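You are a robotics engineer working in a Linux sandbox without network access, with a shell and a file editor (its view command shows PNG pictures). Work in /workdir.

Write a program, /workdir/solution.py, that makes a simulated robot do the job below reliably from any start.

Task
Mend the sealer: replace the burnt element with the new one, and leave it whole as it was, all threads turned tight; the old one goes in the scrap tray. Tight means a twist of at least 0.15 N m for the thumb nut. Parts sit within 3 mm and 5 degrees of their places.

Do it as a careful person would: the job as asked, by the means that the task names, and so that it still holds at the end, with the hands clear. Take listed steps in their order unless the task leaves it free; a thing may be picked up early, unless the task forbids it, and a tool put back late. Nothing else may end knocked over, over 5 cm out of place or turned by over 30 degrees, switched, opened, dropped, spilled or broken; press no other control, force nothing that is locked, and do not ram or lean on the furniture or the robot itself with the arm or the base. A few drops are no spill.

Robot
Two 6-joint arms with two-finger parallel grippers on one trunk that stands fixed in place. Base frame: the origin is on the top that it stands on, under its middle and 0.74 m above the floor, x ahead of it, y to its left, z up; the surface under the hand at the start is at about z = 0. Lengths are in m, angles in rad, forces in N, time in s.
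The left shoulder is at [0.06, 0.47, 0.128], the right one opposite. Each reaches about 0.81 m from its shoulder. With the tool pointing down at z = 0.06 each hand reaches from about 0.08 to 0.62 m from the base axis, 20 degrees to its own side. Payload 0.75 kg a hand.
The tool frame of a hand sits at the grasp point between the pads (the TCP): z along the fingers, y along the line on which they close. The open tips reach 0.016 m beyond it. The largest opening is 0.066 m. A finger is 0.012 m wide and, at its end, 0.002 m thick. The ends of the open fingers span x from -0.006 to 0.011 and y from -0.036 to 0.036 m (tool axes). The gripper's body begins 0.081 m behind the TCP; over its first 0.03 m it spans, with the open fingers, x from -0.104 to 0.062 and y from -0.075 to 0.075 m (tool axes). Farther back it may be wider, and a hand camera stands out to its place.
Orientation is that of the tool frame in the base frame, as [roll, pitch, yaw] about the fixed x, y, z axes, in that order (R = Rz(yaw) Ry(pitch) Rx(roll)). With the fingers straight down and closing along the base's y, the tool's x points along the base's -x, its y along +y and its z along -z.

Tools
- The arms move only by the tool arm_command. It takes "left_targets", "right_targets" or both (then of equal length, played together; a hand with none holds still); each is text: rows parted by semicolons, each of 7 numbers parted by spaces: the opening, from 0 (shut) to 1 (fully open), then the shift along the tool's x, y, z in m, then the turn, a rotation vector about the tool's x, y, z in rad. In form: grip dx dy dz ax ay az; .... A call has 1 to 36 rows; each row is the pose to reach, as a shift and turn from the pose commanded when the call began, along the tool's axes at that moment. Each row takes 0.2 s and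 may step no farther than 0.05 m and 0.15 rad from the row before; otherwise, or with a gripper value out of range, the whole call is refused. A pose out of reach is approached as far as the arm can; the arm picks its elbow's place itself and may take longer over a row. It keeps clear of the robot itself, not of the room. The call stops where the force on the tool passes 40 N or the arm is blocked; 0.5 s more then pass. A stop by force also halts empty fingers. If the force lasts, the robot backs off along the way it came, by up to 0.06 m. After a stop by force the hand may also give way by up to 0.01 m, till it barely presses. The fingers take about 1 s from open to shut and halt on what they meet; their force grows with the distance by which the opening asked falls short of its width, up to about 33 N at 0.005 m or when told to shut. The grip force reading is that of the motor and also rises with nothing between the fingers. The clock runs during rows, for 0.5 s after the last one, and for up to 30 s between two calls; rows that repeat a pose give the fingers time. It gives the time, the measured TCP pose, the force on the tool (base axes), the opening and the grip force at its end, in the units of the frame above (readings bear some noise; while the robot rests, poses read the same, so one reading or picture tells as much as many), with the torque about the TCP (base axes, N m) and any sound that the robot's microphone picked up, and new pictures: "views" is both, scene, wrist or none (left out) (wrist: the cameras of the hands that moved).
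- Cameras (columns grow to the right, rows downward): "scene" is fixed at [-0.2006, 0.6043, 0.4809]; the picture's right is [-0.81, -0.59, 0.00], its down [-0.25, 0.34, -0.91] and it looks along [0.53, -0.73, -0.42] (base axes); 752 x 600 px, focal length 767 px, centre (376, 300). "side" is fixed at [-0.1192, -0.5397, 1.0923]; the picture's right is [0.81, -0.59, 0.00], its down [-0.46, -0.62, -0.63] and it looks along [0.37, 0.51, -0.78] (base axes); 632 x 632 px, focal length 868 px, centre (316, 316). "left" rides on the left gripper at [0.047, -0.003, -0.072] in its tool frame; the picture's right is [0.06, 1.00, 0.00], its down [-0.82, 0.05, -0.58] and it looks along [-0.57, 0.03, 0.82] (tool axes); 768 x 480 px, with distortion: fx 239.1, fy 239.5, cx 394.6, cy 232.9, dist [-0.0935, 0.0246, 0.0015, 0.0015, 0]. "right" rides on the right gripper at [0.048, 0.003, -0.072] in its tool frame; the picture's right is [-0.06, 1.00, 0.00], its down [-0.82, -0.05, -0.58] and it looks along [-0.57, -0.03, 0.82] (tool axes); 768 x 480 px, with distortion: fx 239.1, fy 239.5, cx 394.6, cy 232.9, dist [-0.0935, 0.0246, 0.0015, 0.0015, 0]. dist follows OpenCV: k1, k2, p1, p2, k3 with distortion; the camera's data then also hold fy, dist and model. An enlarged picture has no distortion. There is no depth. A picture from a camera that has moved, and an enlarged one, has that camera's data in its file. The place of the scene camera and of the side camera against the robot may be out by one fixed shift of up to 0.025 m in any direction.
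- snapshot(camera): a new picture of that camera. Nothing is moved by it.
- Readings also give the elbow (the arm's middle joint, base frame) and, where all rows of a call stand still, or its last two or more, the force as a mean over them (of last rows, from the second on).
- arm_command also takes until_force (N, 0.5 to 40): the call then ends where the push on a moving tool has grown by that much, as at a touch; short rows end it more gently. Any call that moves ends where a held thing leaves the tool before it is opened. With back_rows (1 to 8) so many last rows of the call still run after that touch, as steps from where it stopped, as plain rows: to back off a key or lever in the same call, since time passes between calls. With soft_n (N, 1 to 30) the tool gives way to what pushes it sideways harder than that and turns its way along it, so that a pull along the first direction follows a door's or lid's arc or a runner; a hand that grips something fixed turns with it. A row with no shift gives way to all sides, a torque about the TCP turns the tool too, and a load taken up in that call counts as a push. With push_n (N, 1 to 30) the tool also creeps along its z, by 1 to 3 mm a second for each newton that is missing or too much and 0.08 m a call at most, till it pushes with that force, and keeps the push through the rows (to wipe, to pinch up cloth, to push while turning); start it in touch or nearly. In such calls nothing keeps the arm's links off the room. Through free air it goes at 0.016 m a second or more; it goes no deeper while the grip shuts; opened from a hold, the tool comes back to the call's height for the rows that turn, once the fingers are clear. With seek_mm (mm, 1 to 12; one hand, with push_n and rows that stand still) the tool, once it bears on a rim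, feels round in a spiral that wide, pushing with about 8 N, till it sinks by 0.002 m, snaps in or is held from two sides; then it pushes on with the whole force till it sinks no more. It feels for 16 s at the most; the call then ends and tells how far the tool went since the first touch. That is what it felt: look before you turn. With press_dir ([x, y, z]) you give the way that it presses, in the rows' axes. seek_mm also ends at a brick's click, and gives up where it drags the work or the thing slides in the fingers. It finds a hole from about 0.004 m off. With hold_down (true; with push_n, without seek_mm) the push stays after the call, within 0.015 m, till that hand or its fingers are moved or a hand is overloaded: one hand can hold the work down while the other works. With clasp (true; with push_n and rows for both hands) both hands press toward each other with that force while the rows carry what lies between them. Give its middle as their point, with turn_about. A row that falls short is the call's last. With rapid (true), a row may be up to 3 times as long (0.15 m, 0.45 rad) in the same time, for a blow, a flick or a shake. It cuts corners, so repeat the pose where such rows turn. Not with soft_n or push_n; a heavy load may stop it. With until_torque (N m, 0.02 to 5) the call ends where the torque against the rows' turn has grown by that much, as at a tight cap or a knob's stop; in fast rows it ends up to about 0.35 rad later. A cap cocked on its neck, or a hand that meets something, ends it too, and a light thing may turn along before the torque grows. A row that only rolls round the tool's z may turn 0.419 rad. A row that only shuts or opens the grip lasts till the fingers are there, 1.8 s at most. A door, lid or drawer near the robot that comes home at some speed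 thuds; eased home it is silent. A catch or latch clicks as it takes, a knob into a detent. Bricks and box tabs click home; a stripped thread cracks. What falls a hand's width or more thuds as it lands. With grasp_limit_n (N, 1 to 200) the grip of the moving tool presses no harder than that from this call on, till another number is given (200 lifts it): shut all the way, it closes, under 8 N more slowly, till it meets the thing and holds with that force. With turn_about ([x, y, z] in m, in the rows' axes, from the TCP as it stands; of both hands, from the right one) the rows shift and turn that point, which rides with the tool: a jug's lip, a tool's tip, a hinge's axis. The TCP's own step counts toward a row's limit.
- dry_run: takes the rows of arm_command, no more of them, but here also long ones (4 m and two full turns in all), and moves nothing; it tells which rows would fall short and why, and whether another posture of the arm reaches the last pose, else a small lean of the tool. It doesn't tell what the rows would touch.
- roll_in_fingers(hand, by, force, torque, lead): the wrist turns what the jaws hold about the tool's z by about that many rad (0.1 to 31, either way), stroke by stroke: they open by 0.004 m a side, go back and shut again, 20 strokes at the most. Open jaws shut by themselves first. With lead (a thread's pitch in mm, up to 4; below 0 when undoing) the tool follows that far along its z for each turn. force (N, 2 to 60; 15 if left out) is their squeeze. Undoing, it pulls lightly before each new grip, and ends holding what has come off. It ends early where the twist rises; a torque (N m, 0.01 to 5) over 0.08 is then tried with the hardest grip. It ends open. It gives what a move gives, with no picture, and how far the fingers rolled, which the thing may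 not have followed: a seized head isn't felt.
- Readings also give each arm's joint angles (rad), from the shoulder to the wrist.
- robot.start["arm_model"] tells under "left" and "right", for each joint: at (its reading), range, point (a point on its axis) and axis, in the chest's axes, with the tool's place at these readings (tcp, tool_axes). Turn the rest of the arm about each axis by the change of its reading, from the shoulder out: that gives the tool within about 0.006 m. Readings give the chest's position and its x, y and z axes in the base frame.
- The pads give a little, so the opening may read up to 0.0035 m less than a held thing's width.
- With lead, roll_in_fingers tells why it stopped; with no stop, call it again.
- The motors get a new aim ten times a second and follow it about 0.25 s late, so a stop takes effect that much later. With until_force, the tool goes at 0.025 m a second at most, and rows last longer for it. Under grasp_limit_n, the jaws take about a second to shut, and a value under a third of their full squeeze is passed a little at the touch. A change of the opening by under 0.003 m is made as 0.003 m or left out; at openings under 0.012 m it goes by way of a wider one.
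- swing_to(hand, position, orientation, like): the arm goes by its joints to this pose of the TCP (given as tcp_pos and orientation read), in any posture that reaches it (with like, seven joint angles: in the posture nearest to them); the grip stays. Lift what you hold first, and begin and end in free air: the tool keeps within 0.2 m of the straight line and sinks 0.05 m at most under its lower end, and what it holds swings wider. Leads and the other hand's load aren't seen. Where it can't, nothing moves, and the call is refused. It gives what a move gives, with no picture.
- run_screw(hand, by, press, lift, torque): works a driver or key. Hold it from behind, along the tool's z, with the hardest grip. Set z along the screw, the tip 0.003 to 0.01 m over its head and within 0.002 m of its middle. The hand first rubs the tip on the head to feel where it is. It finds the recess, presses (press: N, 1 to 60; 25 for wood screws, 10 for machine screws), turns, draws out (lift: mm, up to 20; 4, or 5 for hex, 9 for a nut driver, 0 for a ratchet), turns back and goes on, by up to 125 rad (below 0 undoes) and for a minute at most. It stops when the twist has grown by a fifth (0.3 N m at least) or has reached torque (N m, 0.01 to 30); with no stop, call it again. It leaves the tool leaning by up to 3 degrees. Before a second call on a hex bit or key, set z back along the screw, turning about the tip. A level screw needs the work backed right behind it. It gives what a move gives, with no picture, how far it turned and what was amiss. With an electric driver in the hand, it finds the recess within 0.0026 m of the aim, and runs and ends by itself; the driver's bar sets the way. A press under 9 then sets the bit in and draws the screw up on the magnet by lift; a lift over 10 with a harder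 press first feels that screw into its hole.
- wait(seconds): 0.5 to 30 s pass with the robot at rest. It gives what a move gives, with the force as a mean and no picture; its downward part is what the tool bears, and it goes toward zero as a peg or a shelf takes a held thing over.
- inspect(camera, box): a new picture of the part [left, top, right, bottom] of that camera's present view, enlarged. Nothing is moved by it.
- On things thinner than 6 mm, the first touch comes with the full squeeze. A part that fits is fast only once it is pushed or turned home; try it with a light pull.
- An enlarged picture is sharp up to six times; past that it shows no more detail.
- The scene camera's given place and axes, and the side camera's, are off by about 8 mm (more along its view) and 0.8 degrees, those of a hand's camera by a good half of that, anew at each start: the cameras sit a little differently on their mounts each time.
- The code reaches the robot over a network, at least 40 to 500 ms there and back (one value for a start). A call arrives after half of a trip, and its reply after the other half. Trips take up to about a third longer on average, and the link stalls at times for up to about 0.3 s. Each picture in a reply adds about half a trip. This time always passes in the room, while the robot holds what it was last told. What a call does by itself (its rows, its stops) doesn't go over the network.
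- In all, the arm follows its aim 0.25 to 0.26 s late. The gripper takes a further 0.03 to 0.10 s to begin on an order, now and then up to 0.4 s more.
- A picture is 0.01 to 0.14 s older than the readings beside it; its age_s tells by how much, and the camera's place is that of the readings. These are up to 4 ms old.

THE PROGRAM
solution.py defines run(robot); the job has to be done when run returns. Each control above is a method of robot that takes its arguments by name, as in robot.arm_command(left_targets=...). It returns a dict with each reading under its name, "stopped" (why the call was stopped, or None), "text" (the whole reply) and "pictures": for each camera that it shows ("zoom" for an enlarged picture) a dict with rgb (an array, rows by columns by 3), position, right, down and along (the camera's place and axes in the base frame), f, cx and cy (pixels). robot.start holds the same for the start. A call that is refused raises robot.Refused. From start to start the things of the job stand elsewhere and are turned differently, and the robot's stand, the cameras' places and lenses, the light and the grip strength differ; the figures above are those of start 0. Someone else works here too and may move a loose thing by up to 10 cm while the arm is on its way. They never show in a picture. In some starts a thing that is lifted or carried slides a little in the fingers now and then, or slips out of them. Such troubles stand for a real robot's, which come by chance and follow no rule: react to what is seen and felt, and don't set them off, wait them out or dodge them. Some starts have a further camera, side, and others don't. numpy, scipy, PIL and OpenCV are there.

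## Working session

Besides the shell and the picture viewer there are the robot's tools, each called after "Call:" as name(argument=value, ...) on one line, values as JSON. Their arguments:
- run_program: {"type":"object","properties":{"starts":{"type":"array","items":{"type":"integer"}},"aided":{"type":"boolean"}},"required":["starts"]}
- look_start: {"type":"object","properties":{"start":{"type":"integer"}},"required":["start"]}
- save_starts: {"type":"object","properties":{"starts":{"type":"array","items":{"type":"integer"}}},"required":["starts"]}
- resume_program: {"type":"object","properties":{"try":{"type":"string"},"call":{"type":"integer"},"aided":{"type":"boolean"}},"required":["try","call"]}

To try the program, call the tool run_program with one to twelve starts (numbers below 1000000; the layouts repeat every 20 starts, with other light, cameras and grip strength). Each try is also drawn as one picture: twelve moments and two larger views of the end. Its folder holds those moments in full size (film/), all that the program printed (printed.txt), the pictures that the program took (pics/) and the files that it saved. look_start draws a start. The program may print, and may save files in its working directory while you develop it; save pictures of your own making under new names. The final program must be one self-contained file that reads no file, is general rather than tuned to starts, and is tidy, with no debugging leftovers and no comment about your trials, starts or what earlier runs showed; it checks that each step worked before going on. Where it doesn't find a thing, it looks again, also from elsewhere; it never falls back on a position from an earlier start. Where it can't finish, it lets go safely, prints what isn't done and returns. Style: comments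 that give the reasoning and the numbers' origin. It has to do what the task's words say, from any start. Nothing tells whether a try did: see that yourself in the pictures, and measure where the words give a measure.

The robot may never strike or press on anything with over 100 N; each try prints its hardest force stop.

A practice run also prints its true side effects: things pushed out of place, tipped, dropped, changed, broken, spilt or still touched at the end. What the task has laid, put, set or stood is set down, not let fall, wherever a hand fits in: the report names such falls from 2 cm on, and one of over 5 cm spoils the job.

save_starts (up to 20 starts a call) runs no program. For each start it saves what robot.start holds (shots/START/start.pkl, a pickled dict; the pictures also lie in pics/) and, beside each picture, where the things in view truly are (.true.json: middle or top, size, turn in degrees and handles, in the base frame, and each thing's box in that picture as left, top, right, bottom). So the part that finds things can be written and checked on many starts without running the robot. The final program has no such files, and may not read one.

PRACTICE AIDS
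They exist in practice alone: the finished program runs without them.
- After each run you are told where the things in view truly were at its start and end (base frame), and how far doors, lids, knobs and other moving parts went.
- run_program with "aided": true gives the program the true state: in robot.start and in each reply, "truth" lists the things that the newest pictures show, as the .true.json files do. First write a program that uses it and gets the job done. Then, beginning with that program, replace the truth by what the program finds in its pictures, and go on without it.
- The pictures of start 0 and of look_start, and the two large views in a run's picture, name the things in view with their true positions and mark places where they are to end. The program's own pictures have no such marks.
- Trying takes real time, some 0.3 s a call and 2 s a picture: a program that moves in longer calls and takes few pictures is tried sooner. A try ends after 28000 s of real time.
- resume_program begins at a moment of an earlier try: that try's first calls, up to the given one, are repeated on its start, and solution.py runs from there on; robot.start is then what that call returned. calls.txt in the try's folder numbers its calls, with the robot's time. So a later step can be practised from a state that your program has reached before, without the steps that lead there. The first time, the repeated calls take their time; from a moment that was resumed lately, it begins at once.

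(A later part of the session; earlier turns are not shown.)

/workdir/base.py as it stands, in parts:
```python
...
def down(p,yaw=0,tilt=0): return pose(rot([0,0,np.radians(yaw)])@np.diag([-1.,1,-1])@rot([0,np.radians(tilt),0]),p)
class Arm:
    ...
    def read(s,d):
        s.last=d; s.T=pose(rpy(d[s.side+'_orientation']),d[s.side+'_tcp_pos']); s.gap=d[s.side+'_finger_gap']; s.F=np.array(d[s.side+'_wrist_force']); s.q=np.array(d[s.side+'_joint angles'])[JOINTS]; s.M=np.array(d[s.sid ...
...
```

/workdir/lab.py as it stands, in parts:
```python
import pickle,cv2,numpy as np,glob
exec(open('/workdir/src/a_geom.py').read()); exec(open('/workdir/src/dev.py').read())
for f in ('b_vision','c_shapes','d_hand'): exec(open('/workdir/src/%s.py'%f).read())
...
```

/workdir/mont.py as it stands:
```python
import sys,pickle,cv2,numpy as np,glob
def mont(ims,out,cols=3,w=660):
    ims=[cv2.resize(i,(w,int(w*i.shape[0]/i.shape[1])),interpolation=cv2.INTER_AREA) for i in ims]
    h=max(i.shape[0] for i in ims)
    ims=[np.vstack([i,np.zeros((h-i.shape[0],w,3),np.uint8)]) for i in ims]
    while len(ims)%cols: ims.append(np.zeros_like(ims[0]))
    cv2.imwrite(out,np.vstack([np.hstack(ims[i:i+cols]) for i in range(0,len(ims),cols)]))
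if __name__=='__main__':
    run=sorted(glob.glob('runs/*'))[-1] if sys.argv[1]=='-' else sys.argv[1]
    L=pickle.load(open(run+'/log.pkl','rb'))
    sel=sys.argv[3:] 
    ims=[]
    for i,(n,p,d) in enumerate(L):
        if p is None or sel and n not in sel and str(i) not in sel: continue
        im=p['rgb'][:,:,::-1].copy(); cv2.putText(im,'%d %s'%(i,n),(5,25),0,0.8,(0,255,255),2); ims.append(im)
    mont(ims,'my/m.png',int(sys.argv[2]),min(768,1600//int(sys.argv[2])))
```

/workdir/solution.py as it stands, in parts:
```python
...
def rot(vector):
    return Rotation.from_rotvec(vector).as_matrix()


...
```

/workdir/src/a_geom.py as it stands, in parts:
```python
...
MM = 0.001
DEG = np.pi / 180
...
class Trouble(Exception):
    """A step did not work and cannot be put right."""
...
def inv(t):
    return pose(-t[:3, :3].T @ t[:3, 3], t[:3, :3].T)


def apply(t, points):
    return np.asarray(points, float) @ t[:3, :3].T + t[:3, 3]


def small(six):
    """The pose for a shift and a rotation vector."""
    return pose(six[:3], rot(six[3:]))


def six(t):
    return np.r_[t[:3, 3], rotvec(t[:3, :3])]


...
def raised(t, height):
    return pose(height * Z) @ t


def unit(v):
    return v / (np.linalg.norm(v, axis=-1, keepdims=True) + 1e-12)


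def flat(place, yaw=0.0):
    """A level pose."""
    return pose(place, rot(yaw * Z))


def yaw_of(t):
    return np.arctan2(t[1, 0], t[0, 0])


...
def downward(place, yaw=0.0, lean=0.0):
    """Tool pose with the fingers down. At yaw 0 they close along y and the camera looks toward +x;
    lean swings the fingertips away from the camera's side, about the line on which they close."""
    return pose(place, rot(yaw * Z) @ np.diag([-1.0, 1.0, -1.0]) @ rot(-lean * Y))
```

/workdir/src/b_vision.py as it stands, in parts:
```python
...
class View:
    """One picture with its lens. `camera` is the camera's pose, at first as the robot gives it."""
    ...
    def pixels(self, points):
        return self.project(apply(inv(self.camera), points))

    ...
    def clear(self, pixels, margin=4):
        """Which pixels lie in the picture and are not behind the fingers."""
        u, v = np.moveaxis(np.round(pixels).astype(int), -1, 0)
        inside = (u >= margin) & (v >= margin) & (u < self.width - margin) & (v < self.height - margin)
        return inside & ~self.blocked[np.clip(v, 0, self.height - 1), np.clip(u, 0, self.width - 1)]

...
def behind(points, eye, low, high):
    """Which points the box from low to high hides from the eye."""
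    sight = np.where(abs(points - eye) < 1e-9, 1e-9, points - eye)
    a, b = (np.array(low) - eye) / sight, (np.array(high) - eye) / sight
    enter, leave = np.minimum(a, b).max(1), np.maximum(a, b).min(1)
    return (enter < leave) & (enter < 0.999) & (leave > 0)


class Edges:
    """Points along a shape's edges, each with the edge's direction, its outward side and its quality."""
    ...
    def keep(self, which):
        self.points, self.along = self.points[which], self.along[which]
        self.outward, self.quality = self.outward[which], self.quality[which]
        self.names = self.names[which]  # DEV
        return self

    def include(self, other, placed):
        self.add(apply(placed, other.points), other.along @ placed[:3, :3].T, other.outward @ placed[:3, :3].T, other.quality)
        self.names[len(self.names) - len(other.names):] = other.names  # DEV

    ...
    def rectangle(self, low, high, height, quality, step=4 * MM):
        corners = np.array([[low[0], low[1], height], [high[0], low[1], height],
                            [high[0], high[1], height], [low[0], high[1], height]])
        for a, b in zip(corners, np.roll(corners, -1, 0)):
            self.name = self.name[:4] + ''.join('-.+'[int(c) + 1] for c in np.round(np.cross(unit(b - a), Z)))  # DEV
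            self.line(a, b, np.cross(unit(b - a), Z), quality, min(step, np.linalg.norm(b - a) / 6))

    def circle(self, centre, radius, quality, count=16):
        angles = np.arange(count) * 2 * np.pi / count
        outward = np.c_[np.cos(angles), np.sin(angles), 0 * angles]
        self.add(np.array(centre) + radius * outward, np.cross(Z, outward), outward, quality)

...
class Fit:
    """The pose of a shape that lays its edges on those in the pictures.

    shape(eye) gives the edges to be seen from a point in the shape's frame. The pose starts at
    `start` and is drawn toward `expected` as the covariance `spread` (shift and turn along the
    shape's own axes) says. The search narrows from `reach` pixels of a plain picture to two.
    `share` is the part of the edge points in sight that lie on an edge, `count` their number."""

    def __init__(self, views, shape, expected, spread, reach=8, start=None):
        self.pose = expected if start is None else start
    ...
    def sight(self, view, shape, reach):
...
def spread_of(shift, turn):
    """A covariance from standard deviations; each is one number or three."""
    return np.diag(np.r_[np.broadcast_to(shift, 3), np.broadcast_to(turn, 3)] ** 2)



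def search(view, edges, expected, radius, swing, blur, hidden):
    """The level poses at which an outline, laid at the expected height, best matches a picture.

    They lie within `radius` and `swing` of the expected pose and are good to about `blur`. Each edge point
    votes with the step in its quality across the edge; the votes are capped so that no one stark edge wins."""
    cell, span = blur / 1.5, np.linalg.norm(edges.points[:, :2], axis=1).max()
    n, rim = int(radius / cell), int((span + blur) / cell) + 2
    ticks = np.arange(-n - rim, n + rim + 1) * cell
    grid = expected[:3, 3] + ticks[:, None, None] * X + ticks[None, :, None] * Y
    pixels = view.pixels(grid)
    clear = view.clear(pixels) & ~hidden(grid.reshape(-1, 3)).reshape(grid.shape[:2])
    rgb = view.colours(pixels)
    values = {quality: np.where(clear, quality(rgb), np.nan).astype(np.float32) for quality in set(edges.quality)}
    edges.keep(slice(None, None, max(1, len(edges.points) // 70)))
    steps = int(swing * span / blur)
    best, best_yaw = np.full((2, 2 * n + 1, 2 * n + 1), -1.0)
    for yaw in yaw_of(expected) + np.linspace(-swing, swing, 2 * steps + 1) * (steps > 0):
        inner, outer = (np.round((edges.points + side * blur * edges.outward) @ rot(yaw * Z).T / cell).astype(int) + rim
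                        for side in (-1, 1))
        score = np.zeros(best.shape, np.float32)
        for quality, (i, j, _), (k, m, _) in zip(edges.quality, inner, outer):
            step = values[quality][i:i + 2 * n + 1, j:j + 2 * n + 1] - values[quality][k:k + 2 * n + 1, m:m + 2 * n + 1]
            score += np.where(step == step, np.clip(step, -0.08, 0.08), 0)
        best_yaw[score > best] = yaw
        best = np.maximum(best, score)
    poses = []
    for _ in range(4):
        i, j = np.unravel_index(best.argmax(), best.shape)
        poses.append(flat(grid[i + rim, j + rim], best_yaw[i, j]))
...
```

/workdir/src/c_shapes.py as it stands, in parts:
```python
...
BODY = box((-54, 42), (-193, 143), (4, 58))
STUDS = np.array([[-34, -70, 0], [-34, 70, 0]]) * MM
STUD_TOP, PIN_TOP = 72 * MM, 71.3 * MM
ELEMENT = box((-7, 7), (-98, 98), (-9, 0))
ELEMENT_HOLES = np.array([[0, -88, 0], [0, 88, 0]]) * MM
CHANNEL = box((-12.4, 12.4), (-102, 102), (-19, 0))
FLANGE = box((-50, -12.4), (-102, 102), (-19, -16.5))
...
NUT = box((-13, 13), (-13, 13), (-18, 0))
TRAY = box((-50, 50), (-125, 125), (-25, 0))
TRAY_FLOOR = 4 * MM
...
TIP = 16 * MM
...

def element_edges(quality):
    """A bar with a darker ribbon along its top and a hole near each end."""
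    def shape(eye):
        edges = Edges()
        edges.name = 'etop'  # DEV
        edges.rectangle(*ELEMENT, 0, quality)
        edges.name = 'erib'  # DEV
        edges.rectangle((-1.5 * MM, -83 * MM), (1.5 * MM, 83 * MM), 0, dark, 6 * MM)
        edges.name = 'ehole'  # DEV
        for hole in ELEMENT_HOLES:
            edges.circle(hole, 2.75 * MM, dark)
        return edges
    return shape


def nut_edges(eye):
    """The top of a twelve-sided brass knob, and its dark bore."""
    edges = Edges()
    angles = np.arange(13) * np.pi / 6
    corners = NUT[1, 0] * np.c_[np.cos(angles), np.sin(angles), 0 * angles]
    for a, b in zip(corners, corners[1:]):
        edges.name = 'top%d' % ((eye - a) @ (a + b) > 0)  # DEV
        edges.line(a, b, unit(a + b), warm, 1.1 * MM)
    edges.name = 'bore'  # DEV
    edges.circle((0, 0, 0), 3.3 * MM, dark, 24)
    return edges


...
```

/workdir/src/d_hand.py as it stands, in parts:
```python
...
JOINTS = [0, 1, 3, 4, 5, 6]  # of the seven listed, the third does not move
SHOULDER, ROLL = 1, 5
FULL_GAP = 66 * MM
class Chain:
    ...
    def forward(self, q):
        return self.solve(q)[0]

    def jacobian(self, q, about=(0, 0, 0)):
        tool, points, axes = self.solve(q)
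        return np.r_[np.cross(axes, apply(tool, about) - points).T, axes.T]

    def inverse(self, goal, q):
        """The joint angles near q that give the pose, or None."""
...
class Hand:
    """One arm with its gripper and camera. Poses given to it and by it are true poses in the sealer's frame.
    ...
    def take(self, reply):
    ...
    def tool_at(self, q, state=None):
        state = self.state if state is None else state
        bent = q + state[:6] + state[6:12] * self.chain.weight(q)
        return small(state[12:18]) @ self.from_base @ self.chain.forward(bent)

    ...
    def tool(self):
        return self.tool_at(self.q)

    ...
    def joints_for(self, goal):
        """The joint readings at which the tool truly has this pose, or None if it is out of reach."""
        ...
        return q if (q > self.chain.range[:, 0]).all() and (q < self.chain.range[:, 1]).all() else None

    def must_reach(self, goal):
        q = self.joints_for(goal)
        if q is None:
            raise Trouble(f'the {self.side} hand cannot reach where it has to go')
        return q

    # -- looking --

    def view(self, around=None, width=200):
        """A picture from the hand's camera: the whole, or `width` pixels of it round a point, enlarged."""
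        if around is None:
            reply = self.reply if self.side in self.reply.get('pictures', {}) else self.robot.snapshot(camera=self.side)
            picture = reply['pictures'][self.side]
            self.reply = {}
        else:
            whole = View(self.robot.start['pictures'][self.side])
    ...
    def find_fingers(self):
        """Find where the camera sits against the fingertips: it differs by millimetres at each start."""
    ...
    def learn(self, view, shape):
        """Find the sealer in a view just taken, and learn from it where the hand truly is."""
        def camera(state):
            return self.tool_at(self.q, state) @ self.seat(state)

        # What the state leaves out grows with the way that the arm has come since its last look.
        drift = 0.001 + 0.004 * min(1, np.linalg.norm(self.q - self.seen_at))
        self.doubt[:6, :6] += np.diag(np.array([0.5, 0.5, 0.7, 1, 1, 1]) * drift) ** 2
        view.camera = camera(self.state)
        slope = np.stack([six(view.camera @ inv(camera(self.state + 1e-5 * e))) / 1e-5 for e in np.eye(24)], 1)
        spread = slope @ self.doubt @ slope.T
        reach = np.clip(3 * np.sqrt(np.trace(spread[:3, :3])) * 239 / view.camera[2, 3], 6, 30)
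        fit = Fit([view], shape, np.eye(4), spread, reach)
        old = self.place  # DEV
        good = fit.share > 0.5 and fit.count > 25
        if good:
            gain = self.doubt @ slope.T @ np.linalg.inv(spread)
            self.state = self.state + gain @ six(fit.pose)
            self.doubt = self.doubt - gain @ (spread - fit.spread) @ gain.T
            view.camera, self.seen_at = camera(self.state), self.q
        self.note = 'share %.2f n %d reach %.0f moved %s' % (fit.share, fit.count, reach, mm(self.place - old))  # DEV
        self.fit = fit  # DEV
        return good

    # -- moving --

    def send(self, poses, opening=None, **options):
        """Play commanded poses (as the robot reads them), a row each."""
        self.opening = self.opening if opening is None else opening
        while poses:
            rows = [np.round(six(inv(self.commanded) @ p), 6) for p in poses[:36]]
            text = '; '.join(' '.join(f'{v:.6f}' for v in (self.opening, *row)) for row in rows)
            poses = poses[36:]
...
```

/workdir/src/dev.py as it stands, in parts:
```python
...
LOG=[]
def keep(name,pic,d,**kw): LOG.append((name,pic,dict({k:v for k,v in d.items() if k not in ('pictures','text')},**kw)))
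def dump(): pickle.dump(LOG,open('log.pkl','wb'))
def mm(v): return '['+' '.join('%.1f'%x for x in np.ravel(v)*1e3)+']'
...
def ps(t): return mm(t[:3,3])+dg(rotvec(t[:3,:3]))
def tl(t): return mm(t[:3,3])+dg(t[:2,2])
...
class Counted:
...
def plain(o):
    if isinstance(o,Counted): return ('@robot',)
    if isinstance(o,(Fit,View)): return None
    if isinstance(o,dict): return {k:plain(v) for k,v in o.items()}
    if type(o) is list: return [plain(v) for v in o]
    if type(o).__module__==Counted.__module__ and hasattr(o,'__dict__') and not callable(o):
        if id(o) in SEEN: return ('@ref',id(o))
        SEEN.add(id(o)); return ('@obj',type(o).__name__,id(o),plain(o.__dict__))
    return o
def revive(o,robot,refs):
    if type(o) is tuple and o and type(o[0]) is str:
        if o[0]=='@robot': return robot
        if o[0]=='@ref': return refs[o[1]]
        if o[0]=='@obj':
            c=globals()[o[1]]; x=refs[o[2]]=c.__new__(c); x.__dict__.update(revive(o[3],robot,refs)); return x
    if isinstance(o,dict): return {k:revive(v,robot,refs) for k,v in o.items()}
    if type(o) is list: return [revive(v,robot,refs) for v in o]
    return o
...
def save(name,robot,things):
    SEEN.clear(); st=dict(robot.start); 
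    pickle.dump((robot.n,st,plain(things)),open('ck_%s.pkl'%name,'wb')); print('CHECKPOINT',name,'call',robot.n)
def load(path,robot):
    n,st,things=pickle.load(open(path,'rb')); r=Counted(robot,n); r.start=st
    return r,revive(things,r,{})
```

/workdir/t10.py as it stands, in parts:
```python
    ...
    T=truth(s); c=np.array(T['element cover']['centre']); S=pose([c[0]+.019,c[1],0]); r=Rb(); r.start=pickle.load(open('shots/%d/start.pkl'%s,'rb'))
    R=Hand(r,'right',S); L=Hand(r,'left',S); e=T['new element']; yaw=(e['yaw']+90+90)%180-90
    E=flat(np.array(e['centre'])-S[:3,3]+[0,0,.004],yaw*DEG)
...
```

```bash
cd /workdir; python - <<'E'
s=open('src/d_hand.py').read()
i=s.index('    # -- moving --')
new='''    def rebase(self, sealer):
        """Take note that the sealer has been found at this pose, and not where it was thought to be."""
        self.from_base = inv(sealer) @ small(self.state[12:18]) @ self.from_base
        self.state[12:18] = 0
        self.jolted(8 * MM)

    def jolted(self, shift=1.5 * MM):
        """The sealer is light: any touch may have moved it by about so much."""
        self.doubt[12:18, 12:18] += spread_of([shift, shift, 0], [0, 0, shift / 0.15])

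    # -- moving --

    def send(self, poses, opening=None, **options):
        """Play commanded poses (as the robot reads them): a row each, or more where a step is too long."""
        self.opening = self.opening if opening is None else min(1.0, opening / FULL_GAP)
        steps = []
        for a, b in zip([self.commanded] + poses, poses):
            step = six(inv(a) @ b)
            only_rolls = abs(step[[0, 1, 3, 4]]).max() < 1e-4
            count = 1 + int(max(np.linalg.norm(step[:3]) / 0.045, np.linalg.norm(step[3:]) / (0.4 if only_rolls else 0.14)))
            steps += [a @ small(step * (k + 1) / count) for k in range(count)]
        while steps:
            rows, steps = [np.round(six(inv(self.commanded) @ p), 6) for p in steps[:36]], steps[36:]
            text = '; '.join(' '.join(f'{v:.6f}' for v in (self.opening, *row)) for row in rows)
            reply = self.robot.arm_command(**{self.side + '_targets': text}, **options)
            self.take(reply)
            self.commanded = self.commanded @ small(rows[-1])
            if reply['stopped']:
                print('STOP', reply['stopped'], '|', reply['text'][:400].replace('\\n', ' '))  # DEV
                self.commanded = self.read
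                return False
        return True

    def follow(self, route, opening=None, **options):
        """Pass through joint angles. Each joint's command runs ahead by its friction on the side to which it
        is going; a joint that has no way to go is commanded to the middle of its friction, and stays."""
        way, poses = np.zeros(6), []
        for a, b in zip([self.q] + route, route):
            way = np.clip(way + (b - a) / 0.004, -1, 1)
            command = b - self.lag.mean(0) + way * (self.lag[1] - self.lag[0]) / 2
            poses.append(self.chain.forward(command))
        done = self.send(poses + poses[-1:], opening, **options)
        MOVES.append((self.side, route[-1], way, command, self.q, len(route), route[-1] - route[max(0, len(route) - 3)], done))  # DEV
        return done

    def move(self, *goals, step=25 * MM, opening=None):
        """Go in straight lines through true poses; the wrist turns as the joints do."""
        route = [self.q]
        for goal in goals:
            a, b = route[-1], self.must_reach(goal)
            first, last = self.chain.forward(a)[:3, 3], self.chain.forward(b)[:3, 3]
            turn = max(np.linalg.norm((self.chain.jacobian(q) @ (b - a))[3:]) for q in (a, b))
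            count = 1 + int(max(np.linalg.norm(last - first) / step, turn / 0.12))
            for u in np.arange(1, count + 1) / count:
                near = a + (b - a) * u
                q = self.chain.inverse(pose(first + (last - first) * u, self.chain.forward(near)[:3, :3]), near)
                route.append(near if q is None else q)
            route.append(b)  # a row of rest, or the trailing arm would cut the corner
        return self.follow(route[1:-1], opening)

    def sunk(self, q, depth):
        """The joint angles after the shoulder alone has lowered the tool. It swings nearly straight down."""
        return q - np.eye(6)[SHOULDER] * depth / self.chain.jacobian(q)[2, SHOULDER]

    def sink(self, depth, step=2 * MM):
        """Lower or raise the tool while all joints but the shoulder stay stuck, and so keep its aim."""
        count = 1 + int(abs(depth) / step)
        return self.follow([self.sunk(self.q, depth * (k + 1) / count) for k in range(count)])

    def grip(self, gap):
        """Set the fingers to a gap while the joints rest in the middle of their friction."""
        self.follow([self.q], gap)

    def settle(self, wanted, tolerance, about=(0, 0, 0), tries=4):
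        """Bring the joints to angles, within a tolerance for the shift and turn of the point `about`.

        A joint sticks until its command is several milliradians off and then jumps, so it cannot take a small step.
        The joints that help most back off and come in again, while the others stay stuck where they are."""
        for _ in range(tries):
            q = self.q
            slope = np.kron(np.eye(2), self.from_base[:3, :3]) @ self.chain.jacobian(q, about) / np.array(tolerance)[:, None]
            error = slope @ (wanted - q)
            if np.linalg.norm(error) < 1:
                return True
            options = []
            for moving in itertools.product((False, True), repeat=6):
                if any(moving):
                    moving, change = np.array(moving), np.zeros(6)
                    change[moving] = np.linalg.lstsq(slope[:, moving], error, rcond=None)[0]
                    cost = np.sum((error - slope @ change) ** 2) + np.sum((slope * self.SCATTER * moving) ** 2)
                    options.append((cost, moving, change))
            _, moving, change = min(options, key=lambda option: option[0])
            way = np.where(change < 0, -1, 1) * moving
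            run_up = np.maximum(0, 0.008 - abs(change)) * (abs(change) < 0.005)
            lag = np.where(way > 0, self.lag[0], self.lag[1])
            rest = q - self.lag.mean(0)
            away = np.where(moving & (run_up > 0), q - way * run_up - np.where(way > 0, self.lag[1], self.lag[0]), rest)
            there = np.where(moving, q + change - lag, rest)
            between = np.where(moving, there - way * 0.004, rest)
            self.send([self.chain.forward(command) for command in (away, away, between, there, there)])
            for joint in np.flatnonzero(moving):
                side = int(way[joint] < 0)
                self.lag[side, joint] += 0.5 * np.clip(self.q[joint] - there[joint] - self.lag[side, joint], -0.006, 0.006)
            print('  settle %.1f' % np.linalg.norm(error), mm(change), 'miss', mm(self.q - q - change), '-> %.1f' % np.linalg.norm(slope @ (wanted - self.q)))  # DEV
        return np.linalg.norm(slope @ (wanted - self.q)) < 1

    def roll(self, angle, bearing=0.0, advance=0.0, step=0.35, **options):
        """Turn the wrist alone to a joint angle. With bearing 1 the shoulder is about to slide down, with -1 up;
        the command advances along the fingers during the turn."""
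        command = self.q - self.lag.mean(0)
        command[SHOULDER] += bearing * (self.lag[1, SHOULDER] - self.lag[0, SHOULDER]) / 2
        first, turn = self.chain.forward(command), angle - command[ROLL]
        count = 1 + int(abs(turn) / step)
        return self.send([first @ flat(advance * u * Z, turn * u) for u in np.r_[np.arange(count + 1) / count, 1]], **options)

'''
s=s[:i]+new
s=s.replace("good = fit.share > 0.5 and fit.count > 25","good = fit.share > 0.6 and fit.count > 25")
open('src/d_hand.py','w').write(s)
d=open('src/dev.py').read()
d=d.replace("LOG=[]\n","LOG=[]; MOVES=[]\n").replace("def dump(): pickle.dump(LOG,open('log.pkl','wb'))","def dump(): pickle.dump(LOG,open('log.pkl','wb')); pickle.dump(MOVES,open('moves.pkl','wb'))")
d=d.replace("    if type(o) is list: return [plain(v) for v in o]\n","    if type(o) is list: return [plain(v) for v in o]\n    if callable(o) and getattr(o,'__name__',None) in globals(): return ('@fn',o.__name__)\n")
d=d.replace("        if o[0]=='@ref'","        if o[0]=='@fn': return globals()[o[1]]\n        if o[0]=='@ref'")
open('src/dev.py','w').write(d)
c=open('src/c_shapes.py').read()
a=c.index('def element_edges'); b=c.index('def nut_edges')
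c=c[:a]+'''def element_edges(quality):
    """A bar with a darker ribbon along its top and a hole near each end."""
    edges = Edges()
    edges.name = 'etop'  # DEV
    edges.rectangle(*ELEMENT, 0, quality)
    edges.name = 'erib'  # DEV
    edges.rectangle((-1.5 * MM, -83 * MM), (1.5 * MM, 83 * MM), 0, dark, 6 * MM)
    edges.name = 'ehole'  # DEV
    for hole in ELEMENT_HOLES:
        edges.circle(hole, 2.7 * MM, dark)
    return edges


def new_element_edges(eye):
    return element_edges(light)


def burnt_element_edges(eye):
    return element_edges(warm)


'''+c[b:]
open('src/c_shapes.py','w').write(c)
E
cat > src/e_job.py <<'E'

# ---------------------------------------------------------------------------------------------
# The things, and the job
# ---------------------------------------------------------------------------------------------

class Part:
    """A thing that lies somewhere in the sealer's frame, or rides in a hand."""

    seat = None     # its pose on the sealer
    entry = 0.0     # how far above the seat it meets the tips of its pins or studs
    symmetry = np.pi

    def __init__(self, name, shape, boxes, place=None):
        self.name, self.shape, self.boxes = name, shape, boxes
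        self.hand, self.held, self.lying = None, None, place
        self.seated = False

    @property
    def pose(self):
        return self.lying if self.hand is None else self.hand.tool @ self.held

    @pose.setter
    def pose(self, placed):
        if self.hand is None:
            self.lying = placed
        else:
            self.held = inv(self.hand.tool) @ placed

    @property
    def place(self):
        return self.pose[:3, 3]

    @property
    def height(self):
        return -self.boxes[0][0, 2]

    def taken_by(self, hand):
        placed = self.pose
        self.hand, self.seated = hand, False
        self.pose = placed

    def guesses(self, placed):
        """Where a fit should begin. Long edges say nothing of a slide along them, so several are tried."""
        return [placed @ pose(slide * MM * Y) for slide in (0, -4, 4, -9, 9)]

    def grasp(self, hand):
        """The fingers close across the part, off its middle, so that the camera looks down its nearer hole.
        The camera is on the side of the hand's own shoulder."""
        side = 1 if hand.side == 'right' else -1
        return self.pose @ downward([0, -side * self.offset, TIP - self.bite], side * 90 * DEG)


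class Element(Part):
    # 6 mm of its 9 mm height keep the fingertips off what it lies on.
    width, opening, bite, offset = 14 * MM, 30 * MM, 6 * MM, 40 * MM
    seat = flat([0, 0, 73 * MM])
    entry = PIN_TOP - 64 * MM
    loose = spread_of([1 * MM, 5 * MM, 2 * MM], np.array([3, 0.5, 1]) * DEG)
    tolerance = [0.7 * MM, 0.7 * MM, 2 * MM, 1.2 * DEG, 2 * DEG, 0.45 * DEG]


class Cover(Part):
    width, opening, bite, offset = 25 * MM, 40 * MM, 9 * MM, 20 * MM
    seat = flat([0, 0, 77 * MM])
    entry = STUD_TOP - 58 * MM
    symmetry = 2 * np.pi
    loose = spread_of([1 * MM, 5 * MM, 2 * MM], np.array([3, 2, 1]) * DEG)
    tolerance = [0.8 * MM, 0.8 * MM, 2 * MM, 1.2 * DEG, 1.5 * DEG, 0.6 * DEG]


class Nut(Part):
    # Opened wider than 31 mm, a finger would not pass between the nut and the cover's channel.
    width, opening, bite = 25 * MM, 31 * MM, 8 * MM
    entry = STUD_TOP - 61 * MM
    symmetry = np.pi / 6
    loose = spread_of([2 * MM, 1 * MM, 2 * MM], np.array([1.5, 1.5, 12]) * DEG)
    tolerance = [0.6 * MM, 0.6 * MM, 2 * MM, 1.5 * DEG, 1.5 * DEG, 20 * DEG]

    def __init__(self, name, stud):
        self.seat = flat(stud + 79 * MM * Z)
        super().__init__(name, nut_edges, [NUT * [0.95, 0.95, 1]], self.seat)

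    def guesses(self, placed):
        return [placed @ flat([0, 0, 0], turn * DEG) for turn in (0, 10, -10)]

    def grasp(self, hand):
        """On two of its flats, with the camera about toward the hand's own shoulder."""
        side = 1 if hand.side == 'right' else -1
        yaw = side * 90 * DEG + wrapped(yaw_of(self.pose) + self.symmetry / 2, self.symmetry)
        return downward(self.place + (TIP - self.bite) * Z, yaw)


def wrapped(angle, period):
    return (angle + period / 2) % period - period / 2


def levelled(t):
    return flat(t[:3, 3], yaw_of(t))


LYING = spread_of([5 * MM, 5 * MM, 1.5 * MM], np.array([0.5, 0.5, 5]) * DEG)
ROUGHLY = [1.2 * MM, 1.2 * MM, 1.8 * MM, 2 * DEG, 2 * DEG, 2 * DEG]
TRAVEL = 135 * MM  # height of the grasp point at which fingers and load clear the nuts by 2 cm
STROKE = 2.9       # the wrist rolls from -3.05 to 3.05 rad


class Job:
    def __init__(self, robot):
        self.robot = robot
        self.sealer = Part('sealer', sealer_edges, [BODY], np.eye(4))
        self.tray = Part('scrap tray', tray_edges, [TRAY])
        self.cover = Cover('cover', cover_edges, [CHANNEL, FLANGE], Cover.seat)
        self.burnt = Element('burnt element', burnt_element_edges, [ELEMENT], Element.seat)
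        self.fresh = Element('new element', new_element_edges, [ELEMENT])
        self.nuts = [Nut('thumb nut at the hinge', STUDS[0]), Nut('thumb nut at the front', STUDS[1])]
        self.parts = [self.sealer, self.cover, self.burnt, self.fresh, *self.nuts]
        for part in (self.cover, self.burnt, *self.nuts):
            part.seated = True

    # -- seeing --

    def hidden(self, points, eye, itself=None):
        """Which points other things hide from the eye."""
        hidden = np.zeros(len(points), bool)
        for part in self.parts:
            if part is not itself and part.pose is not None:
                to_part = inv(part.pose)
                for low, high in part.boxes:
                    hidden |= behind(apply(to_part, points), apply(to_part, eye), low - MM * (X + Y), high + MM * (X + Y))
        return hidden

    def in_sight(self, part, placed):
        """The part's shape, at about this pose, less the edges that are hidden."""
        def shape(eye):
            edges = part.shape(eye)
            return edges.keep(~self.hidden(apply(placed, edges.points), apply(placed, eye), part))
        return shape

    def landmarks(self, eye):
        """What a hand steers by: the sealer, and the cover while that sits on it."""
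        edges = self.in_sight(self.sealer, np.eye(4))(eye)
        if self.cover.seated:
            placed = self.cover.pose
            edges.include(self.in_sight(self.cover, placed)(apply(inv(placed), eye)), placed)
        return edges

    def look(self, hand):
        view = hand.view()
        view.steady = hand.learn(view, self.landmarks)
        note('look', hand.side[0], hand.note, tl(hand.tool), 'gap %.1f' % (hand.gap * 1e3))  # DEV
        shown('look', view, hand, hand.fit)  # DEV
        return view

    def best_fit(self, part, views, places, spread, reach=8):
        fits = [Fit(views, self.in_sight(part, placed), placed, spread, reach, guess)
                for placed in places for guess in part.guesses(placed)]
        return max(fits, key=lambda fit: fit.count * fit.share)

    def measure(self, part, view, spread=None):
        """See exactly where a part is that is about where it should be."""
        spread = spread if spread is not None else LYING if part.hand is None else part.loose
        fit = self.best_fit(part, [view], [part.pose], spread)
        good = fit.share > 0.7 and fit.count > 25
        note('  measure', part.name, '%.2f %d' % (fit.share, fit.count), ps(fit.pose), 'moved', ps(inv(part.pose) @ fit.pose), truth_of(self.robot, part))  # DEV
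        shown(part.name, view, None, fit)  # DEV
        if good:
            part.pose = fit.pose
        return good

    def find_sealer(self, views, expected, radius):
        """The sealer's level pose in the frame of the views' cameras, or None."""
        top = Edges()
        top.rectangle(*BODY, 0, blue)
        fits = [Fit([view], self.landmarks, raised(placed, -50 * MM), spread_of([0.02, 0.02, 0.01], [0.015, 0.015, 0.1]), 16)
                for view in views
                for placed in search(view, top, raised(expected, 50 * MM), radius, 40 * DEG, 7 * MM)]
        best = max(fits, key=lambda fit: fit.count * fit.share)
        note('sealer', '%.2f %d' % (best.share, best.count), ps(best.pose))  # DEV
        return flat(best.pose[:3, 3] * (X + Y), yaw_of(best.pose)) if best.share > 0.7 and best.count > 100 else None

    def vantages(self, hand):
        """Places to look from that keep clear of the sealer's raised arm, each with the spot that it sees best."""
        y = -0.04 if hand.side == 'right' else 0.1
        places = [((-0.01, y), downward([-0.02, y, 0.185])),
                  ((-0.13, y), downward([-0.125, y, 0.175])),
                  ((0.14, y), downward([0.03, y, 0.15], 0, 30 * DEG))]
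        if hand.side == 'left':
            places += [((0, 0.22), downward([0.02, 0.22, 0.18], -90 * DEG)),
                       ((0, 0.33), downward([0.02, 0.33, 0.18], -90 * DEG))]
        return [(np.array(spot), goal) for spot, goal in places if hand.joints_for(goal) is not None]

    def survey(self, hand):
        """Bring a hand over the sealer and find out where it is."""
        for _, goal in self.vantages(hand):
            self.travel(hand, goal, FULL_GAP)
            found = self.find_sealer([hand.view()], np.eye(4), 0.12)
            if found is not None:
                hand.rebase(found)
                view = self.look(hand)
                if view.steady:
                    return view
        raise Trouble('the sealer cannot be seen')

    def find(self, hand, part, expected, levels, radius):
        """Look for a part around a pose, from one place after another. Its top is at one of the levels."""
        places = sorted(self.vantages(hand), key=lambda place: np.linalg.norm(place[0] - expected[:2, 3]))
        for _, goal in places:
            self.travel(hand, goal, FULL_GAP if hand.opening > 0 else None)
            view = self.look(hand)
            eye = view.camera[:3, 3]
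            swing = 0 if isinstance(part, Nut) else min(part.symmetry / 2, 60 * DEG)
            blur = 5 * MM if part is self.tray else 2.5 * MM
            found = [placed for level in levels
                     for placed in search(view, part.shape(Z), raised(expected, level - expected[2, 3]), radius, swing, blur,
                                          lambda points: self.hidden(points, eye, part))]
            fit = self.best_fit(part, [view], found, LYING, 5)
            note('  find', part.name, '%.2f %d' % (fit.share, fit.count), ps(fit.pose), truth_of(self.robot, part))  # DEV
            shown(part.name, view, None, fit)  # DEV
            if fit.share > 0.7 and fit.count > 0.5 * len(part.shape(Z).points):
                part.pose = fit.pose
                return True
        return False

    # -- moving --

    def travel(self, hand, goal, opening=None):
        """Up, across and down to a pose."""
        height = max(TRAVEL, min(hand.place[2], goal[2, 3]))
        way = [raised(t, height - t[2, 3]) for t in (hand.tool, goal) if t[2, 3] < height - 5 * MM] + [goal]
        hand.move(*[hand.within_reach(t) for t in way], opening=opening)

    def park(self, hand):
        self.travel(hand, downward([-0.14, -0.2, 0.19], 90 * DEG) if hand.side == 'right' else downward([-0.1, 0.32, 0.22]))

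    def let_go(self, hand, part):
        hand.grip(part.opening)
        part.taken_by(None)
        hand.jolted()

    def close_on(self, hand, part):
        """Bring the open fingers round a part and shut them. False if it is no longer where it was."""
        self.travel(hand, hand.within_reach(raised(part.grasp(hand), 45 * MM)), part.opening)
        if not self.measure(part, self.look(hand)):
            return False
        hand.move(raised(part.grasp(hand), part.bite + 8 * MM))
        if not self.measure(part, self.look(hand)):
            return False
        hand.settle(hand.sunk(hand.must_reach(part.grasp(hand)), -part.bite - 8 * MM), ROUGHLY)
        hand.sink(hand.place[2] - part.grasp(hand)[2, 3], 4 * MM)
        if not self.measure(part, self.look(hand)):
            return False
        hand.settle(hand.must_reach(part.grasp(hand)), ROUGHLY, tries=2)
        note('  grasp off by', ps(inv(part.grasp(hand)) @ hand.tool))  # DEV
        hand.grip(0)
        hand.jolted()
        return abs(hand.gap - part.width) < 4 * MM

    def lift(self, hand, part, height):
        part.taken_by(hand)
        hand.sink(-height)
        hand.move(raised(hand.tool, 15 * MM), step=8 * MM)
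        if not self.measure(part, self.look(hand)):
            raise Trouble(f'the {part.name} is not in the hand')

    def set_down(self, hand, part, spot):
        self.travel(hand, raised(spot, 25 * MM) @ inv(part.held))
        self.measure(part, self.look(hand))
        hand.move(raised(spot, 8 * MM) @ inv(part.held), step=8 * MM)
        hand.sink(part.place[2] - spot[2, 3] + 3 * MM)
        note('  set down', ps(inv(spot) @ part.pose), hand.force)  # DEV
        self.let_go(hand, part)
        hand.move(raised(hand.tool, 25 * MM), step=8 * MM)
        self.measure(part, self.look(hand))

    def mount(self, hand, part, depth):
        """Lower a held part over its pins or studs, by `depth` from their tips."""
        def entering():
            seat = part.seat
            if isinstance(part, Nut):
                seat = flat(seat[:3, 3], yaw_of(part.pose) - yaw_of(hand.tool) + yaw_of(part.grasp(hand)))
            return raised(seat, part.entry) @ inv(part.held)

        self.travel(hand, raised(entering(), 20 * MM))
        for attempt in range(4):
            for hover in (20 * MM, 5 * MM, 5 * MM):
                self.measure(part, self.look(hand))
                wanted = hand.sunk(hand.must_reach(entering()), -hover)
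                if abs(hand.place[2] - hand.tool_at(wanted)[2, 3]) > 6 * MM:
                    hand.move(hand.tool_at(wanted), step=6 * MM)
                elif hover < 10 * MM:
                    hand.settle(wanted, part.tolerance, part.held[:3, 3])
            self.measure(part, self.look(hand))
            gap = part.place[2] - part.seat[2, 3] - part.entry
            note('  aim', ps(inv(raised(part.seat, part.entry)) @ hand.tool_at(hand.sunk(hand.q, gap)) @ part.held), 'hover', mm(gap))  # DEV
            hand.sink(gap + depth + 2 * MM, 1.5 * MM)
            hand.jolted()
            self.measure(part, self.look(hand))
            left = part.place[2] - (part.seat[2, 3] + part.entry - depth)
            note('  mounted', mm(left), hand.force)  # DEV
            if left < 2.5 * MM:
                return True
            hand.sink(-depth + left - 5 * MM)
        return False

    # -- the steps --

    def begin(self):
        found = self.find_sealer([View(picture) for picture in self.robot.start['pictures'].values()], flat([0.3, 0, 0]), 0.2)
        if found is None:
            raise Trouble('the sealer cannot be seen')
        self.left, self.right = Hand(self.robot, 'left', found), Hand(self.robot, 'right', found)
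        for hand in (self.left, self.right):
            hand.move(downward([-0.14, 0.25 if hand is self.left else -0.05, 0.2]))
            hand.find_fingers()
        self.park(self.left)
        view = self.survey(self.right)
        self.measure(self.cover, view)

    def see_nut(self, hand, nut):
        return self.measure(nut, hand.view(nut.place, 140), spread_of([1.5 * MM, 1.5 * MM, 2 * MM], [0.01, 0.01, 0.2]))

    def regrip(self, hand, nut, angle):
        """Open, roll the wrist back to a joint angle, see where the nut has got to, and take it again."""
        hand.grip(nut.opening)
        hand.roll(angle)
        self.see_nut(hand, nut)
        wanted = hand.must_reach(nut.grasp(hand))
        wanted[ROLL] = hand.q[ROLL]
        hand.settle(wanted, ROUGHLY, tries=2)
        note('  nut in tool', mm(apply(inv(hand.tool), nut.place)))  # DEV
        hand.grip(0)

    def unscrew(self, nut):
        hand = self.right
        if not self.close_on(hand, nut):
            raise Trouble(f'the {nut.name} cannot be gripped')
        heights = []
        for _ in range(16):
            hand.roll(-STROKE, -0.5)
            self.regrip(hand, nut, STROKE)
            heights.append(nut.place[2])
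            if len(heights) > 3 and heights[-1] - heights[0] > 3 * MM and heights[-1] - heights[-3] < 0.7 * MM:
                break
        note('heights', mm(heights))  # DEV
        nut.taken_by(hand)
        hand.roll(1.0, -1, -12 * MM, 0.14)
        self.lift(hand, nut, 2 * MM)

    def screw_down(self, hand, nut):
        nut.taken_by(None)
        for _ in range(12):
            free = hand.roll(STROKE, 1, 1 * MM, 0.25, until_torque=0.25)
            note('stroke', free, 'q6 %.2f' % hand.q[ROLL], 'twist', hand.twist, hand.force)  # DEV
            if not free:
                break
            self.regrip(hand, nut, -STROKE)
        hand.grip(nut.opening)
        self.see_nut(hand, nut)
        hand.sink(-15 * MM)

    def fetch(self, hand, part, levels):
        for _ in range(3):
            if self.find(hand, part, part.pose, levels, 0.12) and self.close_on(hand, part):
                self.lift(hand, part, 10 * MM)
                return
        raise Trouble(f'the {part.name} cannot be picked up')

    def step_nuts_off(self):
        for nut, y in zip(self.nuts, (-0.19, -0.135)):
            self.unscrew(nut)
            self.set_down(self.right, nut, flat([-0.135, y, nut.height], yaw_of(nut.pose) - yaw_of(self.right.tool) + yaw_of(downward([0, 0, 0], 90 * DEG))))

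    def step_cover_off(self):
        hand = self.right
        self.close_on(hand, self.cover)
        self.lift(hand, self.cover, 15 * MM)
        self.set_down(hand, self.cover, flat([-0.11, 0, self.cover.height]))
        self.park(hand)

    def step_scrap(self):
        hand = self.left
        self.survey(hand)
        self.find(hand, self.tray, flat([0.03, 0.24, 0.025], 90 * DEG), [0.025], 0.12)
        self.close_on(hand, self.burnt)
        self.lift(hand, self.burnt, 10 * MM)
        self.set_down(hand, self.burnt, flat([*self.tray.place[:2], TRAY_FLOOR + self.burnt.height], wrapped(yaw_of(self.tray.pose), np.pi) % np.pi - np.pi))
        self.park(hand)

    def step_element(self):
        hand = self.right
        self.fresh.pose = flat([0.13, -0.03, 0.025])
        self.fetch(hand, self.fresh, [0.025])
        self.travel(hand, hand.within_reach(downward([hand.place[0], max(hand.place[1], -0.05), TRAVEL], 90 * DEG)))
        self.mount(hand, self.fresh, self.fresh.entry)
        self.let_go(hand, self.fresh)
        hand.sink(-15 * MM)
        self.measure(self.fresh, self.look(hand))

    def step_cover_on(self):
        hand = self.right
        self.fetch(hand, self.cover, [self.cover.height])
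        self.mount(hand, self.cover, self.cover.entry)
        self.let_go(hand, self.cover)
        hand.sink(-15 * MM)
        self.measure(self.cover, self.look(hand))
        self.cover.seated = True

    def step_nut_on(self, k):
        hand, nut = self.right, self.nuts[1 - k]
        self.fetch(hand, nut, [nut.height])
        self.mount(hand, nut, 4.5 * MM)
        self.screw_down(hand, nut)
E
python - <<'E'
s=open('/workdir/src/d_hand.py').read()
s=s.replace('''    # -- looking --
''','''    def within_reach(self, goal):
        """The pose, drawn toward the shoulder as far as it takes to keep the elbow bent."""
        for _ in range(15):
            q = self.joints_for(goal)
            if q is not None and q[ELBOW] > 0.45:
                break
            goal = pose(5 * MM * unit((apply(self.from_base, self.chain.points[0]) - goal[:3, 3]) * (X + Y))) @ goal
        return goal

    # -- looking --
''').replace("SHOULDER, ROLL = 1, 5","SHOULDER, ELBOW, ROLL = 1, 2, 5")
open('/workdir/src/d_hand.py','w').write(s)
b=open('/workdir/src/b_vision.py').read()
b=b.replace("def search(view, edges, expected, radius, swing, blur, hidden):","def search(view, edges, expected, radius, swing, blur, hidden=None):")
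b=b.replace("    clear = view.clear(pixels) & ~hidden(grid.reshape(-1, 3)).reshape(grid.shape[:2])\n","    clear = view.clear(pixels)\n    if hidden:\n        clear &= ~hidden(grid.reshape(-1, 3)).reshape(clear.shape)\n")
b=b.replace("    edges.keep(slice(None, None, max(1, len(edges.points) // 70)))\n","    some = slice(None, None, max(1, len(edges.points) // 70))\n")
b=b.replace("(edges.points + side * blur * edges.outward) @","(edges.points + side * blur * edges.outward)[some] @").replace("zip(edges.quality, inner, outer)","zip(edges.quality[some], inner, outer)")
open('/workdir/src/b_vision.py','w').write(b)
d=open('/workdir/src/dev.py').read()
d+='''
def note(*a): print(*a)
def shown(name,view,hand,fit):
    key=id(view)
    if not (LOG and LOG[-1][2].get('key')==key):
        LOG.append(('',view.picture,dict(key=key,camera=view.camera,dots=[],hold=view)))
        if len(LOG)>1: LOG[-2][2].pop('hold',None)
    d=LOG[-1][2]; LOG[-1]=((LOG[-1][0]+' '+name).strip(),LOG[-1][1],d)
    if hand: d.update(tool=hand.tool,gap=hand.gap,q=hand.q)
    sightings,error,limit,seen=fit.dev
    if id(view) in seen:
        edges,ins,st=seen[id(view)]
        if len(error)==st.sum():
            inl=np.zeros(len(ins),bool); inl[np.where(st)[0]]=abs(error)<limit
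            P=np.eye(4) if hand and view.steady else fit.pose
            d['dots'].append((view.pixels(apply(P,edges.points))[ins],inl[ins]))
def truth_of(robot,part):
    T=getattr(robot,'truth',{}); n={'cover':'element cover'}.get(part.name,part.name)
    if 'nut' in n: n='thumb nut'
    if n not in T or 'spare sealer' not in T: return ''
    s=T['spare sealer']; S=flat([*s['centre'][:2],0],(s['yaw']+90)*DEG)@pose([.006,.025,0]); t=T[n]
    return 'TRUE %s top %.0f yaw %.0f tilt %.0f'%(mm(apply(inv(S),t['centre'])[:2]),t['foot_top_z'][1]*1e3,t['yaw']-s['yaw'],t['tilt'])
'''
d=d.replace("def dump(): ","def dump(): [e[2].pop('hold',0) for e in LOG]; ")
open('/workdir/src/dev.py','w').write(d)
m=open('/workdir/mont.py').read()
m=m.replace("im=p['rgb'][:,:,::-1].copy(); ","im=p['rgb'][:,:,::-1].copy(); [cv2.circle(im,tuple(((x+.5)*8-4).astype(int)),10,(0,255,0) if o else (0,0,255),-1,cv2.LINE_AA,3) for P,I in d.get('dots',[]) for x,o in zip(P,I)]; ")
open('/workdir/mont.py','w').write(m)
E
cat > build.sh <<'E'
#!/bin/sh
cat src/a_geom.py src/dev.py src/b_vision.py src/c_shapes.py src/d_hand.py src/e_job.py "$@" > solution.py
E
cat > x6.py <<'E'

STEPS=[('begin',()),('step_nuts_off',()),('step_cover_off',()),('step_scrap',()),('step_element',()),('step_cover_on',()),('step_nut_on',(0,)),('step_nut_on',(1,))]
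FROM=None
def run(robot):
    k=0
    if FROM: robot,(job,k)=load(FROM,robot)
    else: robot=Counted(robot); job=Job(robot)
    try:
        for i in range(k,len(STEPS)):
            print('=====',STEPS[i],'pic',len(LOG)); getattr(job,STEPS[i][0])(*STEPS[i][1]); save(str(i+1),robot,[job,i+1])
    finally: dump()
E
sh build.sh x6.py; python -c "import solution"
```

```text
(no output)
```

```bash
cd /workdir; python - <<'E'
b=open('/workdir/src/b_vision.py').read()
old=b[b.index("        inner, outer = (np.round("):b.index("        score = np.zeros(best.shape, np.float32)")]
new='''        inner, outer = ((edges.points + side * blur * edges.outward)[some] @ rot(yaw * Z).T for side in (-1, 1))
        # Edges below the top are seen where the line of sight to them meets its level.
        inner, outer = (np.round((p - p[:, 2:] * sight / sight[2]) / cell).astype(int) + rim for p in (inner, outer))
'''
b=b.replace(old,new)
b=b.replace("    cell, span = blur / 1.5, np.linalg.norm(edges.points[:, :2], axis=1).max()\n    n, rim = int(radius / cell), int((span + blur) / cell) + 2\n",
"    sight = expected[:3, 3] - view.camera[:3, 3]\n    cell, span = blur / 1.5, np.linalg.norm(edges.points[:, :2], axis=1).max()\n    margin = abs(edges.points[:, 2]).max() * np.linalg.norm(sight) / abs(sight[2]) + 2 * blur * np.linalg.norm(sight) / abs(sight[2])\n    n, rim = int(radius / cell), int((span + margin) / cell) + 2\n")
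b=b.replace("margin = abs(edges.points[:, 2]).max() * np.linalg.norm(sight) / abs(sight[2]) + 2 * blur * np.linalg.norm(sight) / abs(sight[2])","margin = (abs(edges.points[:, 2]).max() + 2 * blur) * np.linalg.norm(sight) / abs(sight[2])")
open('/workdir/src/b_vision.py','w').write(b)
E
sh build.sh x6.py; cat > t12.py <<'E'
from solution import *
import pickle
class Rb: pass
r=Rb(); r.start=pickle.load(open('shots/3/start.pkl','rb'))
j=Job(r); print(j.find_sealer([View(p) for p in r.start['pictures'].values()], flat([0.3, 0, 0]), 0.2))
E
python t12.py
```

```text
sealer 0.96 372 [303.3 -50.1 10.3][1.6 -0.6 -0.6]
[[ 0.9999  0.0105  0.      0.3033]
 [-0.0105  0.9999  0.     -0.0501]
 [ 0.      0.      1.      0.    ]
 [ 0.      0.      0.      1.    ]]
```

Call:
run_program(starts=[3], aided=true)

```text
start 3: the program crashed; ended at 680 s after 376 calls; force stops 0; side effects: none; picture: runs/013_start3/film.png
truly, at the start (base frame, m): new element middle [0.408, -0.015, 0.021], turned -95.0 degrees; element cover middle [0.278, -0.065, 0.067], turned -90.0 degrees; thumb nut middle [0.263, 0.005, 0.07], turned -90.0 degrees; thumb nut middle [0.263, -0.135, 0.07], turned -90.0 degrees; burnt element middle [0.297, -0.065, 0.069], turned -90.0 degrees; scrap top [0.327, 0.175, 0.004], turned -90.0 degrees; spare sealer arm middle [0.297, -0.35, 0.25], turned to 125.0 degrees (shut 0.0, open 125.0); spare sealer middle [0.291, -0.09, 0.056], turned -90.0 degrees; scrap tray middle [0.327, 0.175, 0.013], turned -90.0 degrees; element rest middle [0.408, -0.015, 0.008], turned -95.0 degrees; leaflet middle [0.587, -0.172, 0.133], turned -89.0 degrees; bottle cap middle [0.237, 0.405, 0.011], turned 90.0 degrees; refill bottle middle [0.327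, 0.465, 0.07], turned -168.0 degrees
truly, at the end (base frame, m): new element middle [0.295, -0.058, 0.069], turned -90.0 degrees; element cover middle [0.278, -0.057, 0.067], turned -90.0 degrees; thumb nut middle [0.262, 0.013, 0.07], turned -91.0 degrees; thumb nut middle [0.159, -0.261, 0.011], turned -17.0 degrees; burnt element middle [0.326, 0.176, 0.009], turned -180.0 degrees; scrap top [0.327, 0.175, 0.004], turned -90.0 degrees; spare sealer middle [0.29, -0.082, 0.056], turned -90.0 degrees; element rest middle [0.408, -0.016, 0.008], turned -95.0 degrees; bottle cap middle [0.237, 0.405, 0.011], turned 90.0 degrees; spare sealer arm middle [0.294, -0.342, 0.25], turned to 125.0 degrees (shut 0.0, open 125.0); scrap tray middle [0.327, 0.175, 0.013], turned -90.0 degrees; leaflet middle [0.587, -0.172, 0.133], turned -89.0 degrees; bottle cap middle [0.237, 0.465, 0.011], turned 90.0 degrees; bottle cap middle [0.237, 0.525, 0.011], turned 90.0 degrees
truly, parts that move: spare sealer arm turns from 0 (shut) to 125 (open) degrees: 125 at the start, 125 to 125 on the way, 125 at the end
aw 83 tilt 0
  settle 7.9 [10.6 13.2 0.0 0.0 -50.7 12.4] miss [-10.4 -13.6 4.5 10.3 -10.9 -22.1] -> 2.1
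  settle 2.3 [13.4 8.9 0.0 -15.1 4.2 28.4] miss [-7.9 -2.8 2.8 7.9 -6.7 -16.4] -> 0.9
look r share 0.00 n 0 reach 30 moved [0.0 0.0 0.0] [-138.3 -191.7 25.8][-0.3 0.6] gap 31.0
  measure thumb nut at the hinge 0.24 21 [-139.5 -193.9 16.9][-0.1 -0.1 -158.0] moved [-0.0 0.8 -0.3][0.0 0.0 -0.5] TRUE [-137.0 -204.0] top 29 yaw 73 tilt 47
look r share 0.85 n 192 reach 20 moved [-0.9 -4.8 1.1] [-127.8 -47.1 174.3][0.0 -0.9] gap 66.0
  find thumb nut at the hinge 0.55 53 [-142.3 -200.3 18.4][-0.0 -0.0 -157.6] TRUE [-137.0 -204.0] top 29 yaw 73 tilt 47
look r share 0.78 n 250 reach 9 moved [0.7 -1.2 3.4] [-20.5 -43.8 185.3][-0.3 0.9] gap 66.0
  find thumb nut at the hinge 0.24 23 [-26.7 -237.4 17.8][-0.0 -0.0 -157.4] TRUE [-137.0 -204.0] top 29 yaw 73 tilt 47
look r share 0.62 n 110 reach 13 moved [-1.2 0.3 -1.0] [25.7 -39.2 153.2][28.2 1.2] gap 66.0
  find thumb nut at the hinge 0.00 0 [-258.2 -311.4 18.0][-0.0 -0.0 -157.5] TRUE [-137.0 -204.0] top 29 yaw 73 tilt 47
look r share 0.89 n 210 reach 10 moved [-1.3 -0.6 -0.2] [-131.1 -42.9 183.3][0.0 0.9] gap 66.0
  find thumb nut at the hinge 0.52 50 [-141.2 -202.1 18.0][-0.0 -0.0 -157.6] TRUE [-137.0 -204.0] top 29 yaw 73 tilt 47
look r share 0.76 n 251 reach 7 moved [2.2 -0.8 0.2] [-18.4 -45.8 183.5][0.0 0.0] gap 66.0
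  find thumb nut at the hinge 0.24 23 [-26.5 -237.3 17.8][-0.0 -0.0 -157.3] TRUE [-137.0 -204.0] top 29 yaw 73 tilt 47
look r share 0.61 n 105 reach 12 moved [-0.5 0.3 -0.7] [25.8 -41.8 155.5][28.5 1.1] gap 66.0
  find thumb nut at the hinge 0.00 0 [-258.2 -311.4 18.0][-0.0 -0.0 -157.5] TRUE [-137.0 -204.0] top 29 yaw 73 tilt 47
Traceback (most recent call last):
  File "solution.py", line 1299, in run
    print('=====',STEPS[i],'pic',len(LOG)); getattr(job,STEPS[i][0])(*STEPS[i][1]); save(str(i+1),robot,[job,i+1])
                                            ~~~~~~~~~~~~~~~~~~~~~~~~^^^^^^^^^^^^^^
  File "solution.py", line 1287, in step_nut_on
    self.fetch(hand, nut, [nut.height])
    ~~~~~~~~~~^^^^^^^^^^^^^^^^^^^^^^^^^
  File "solution.py", line 1243, in fetch
    raise Trouble(f'the {part.name} cannot be picked up')
<run_path>.Trouble: the thumb nut at the hinge cannot be picked up
```

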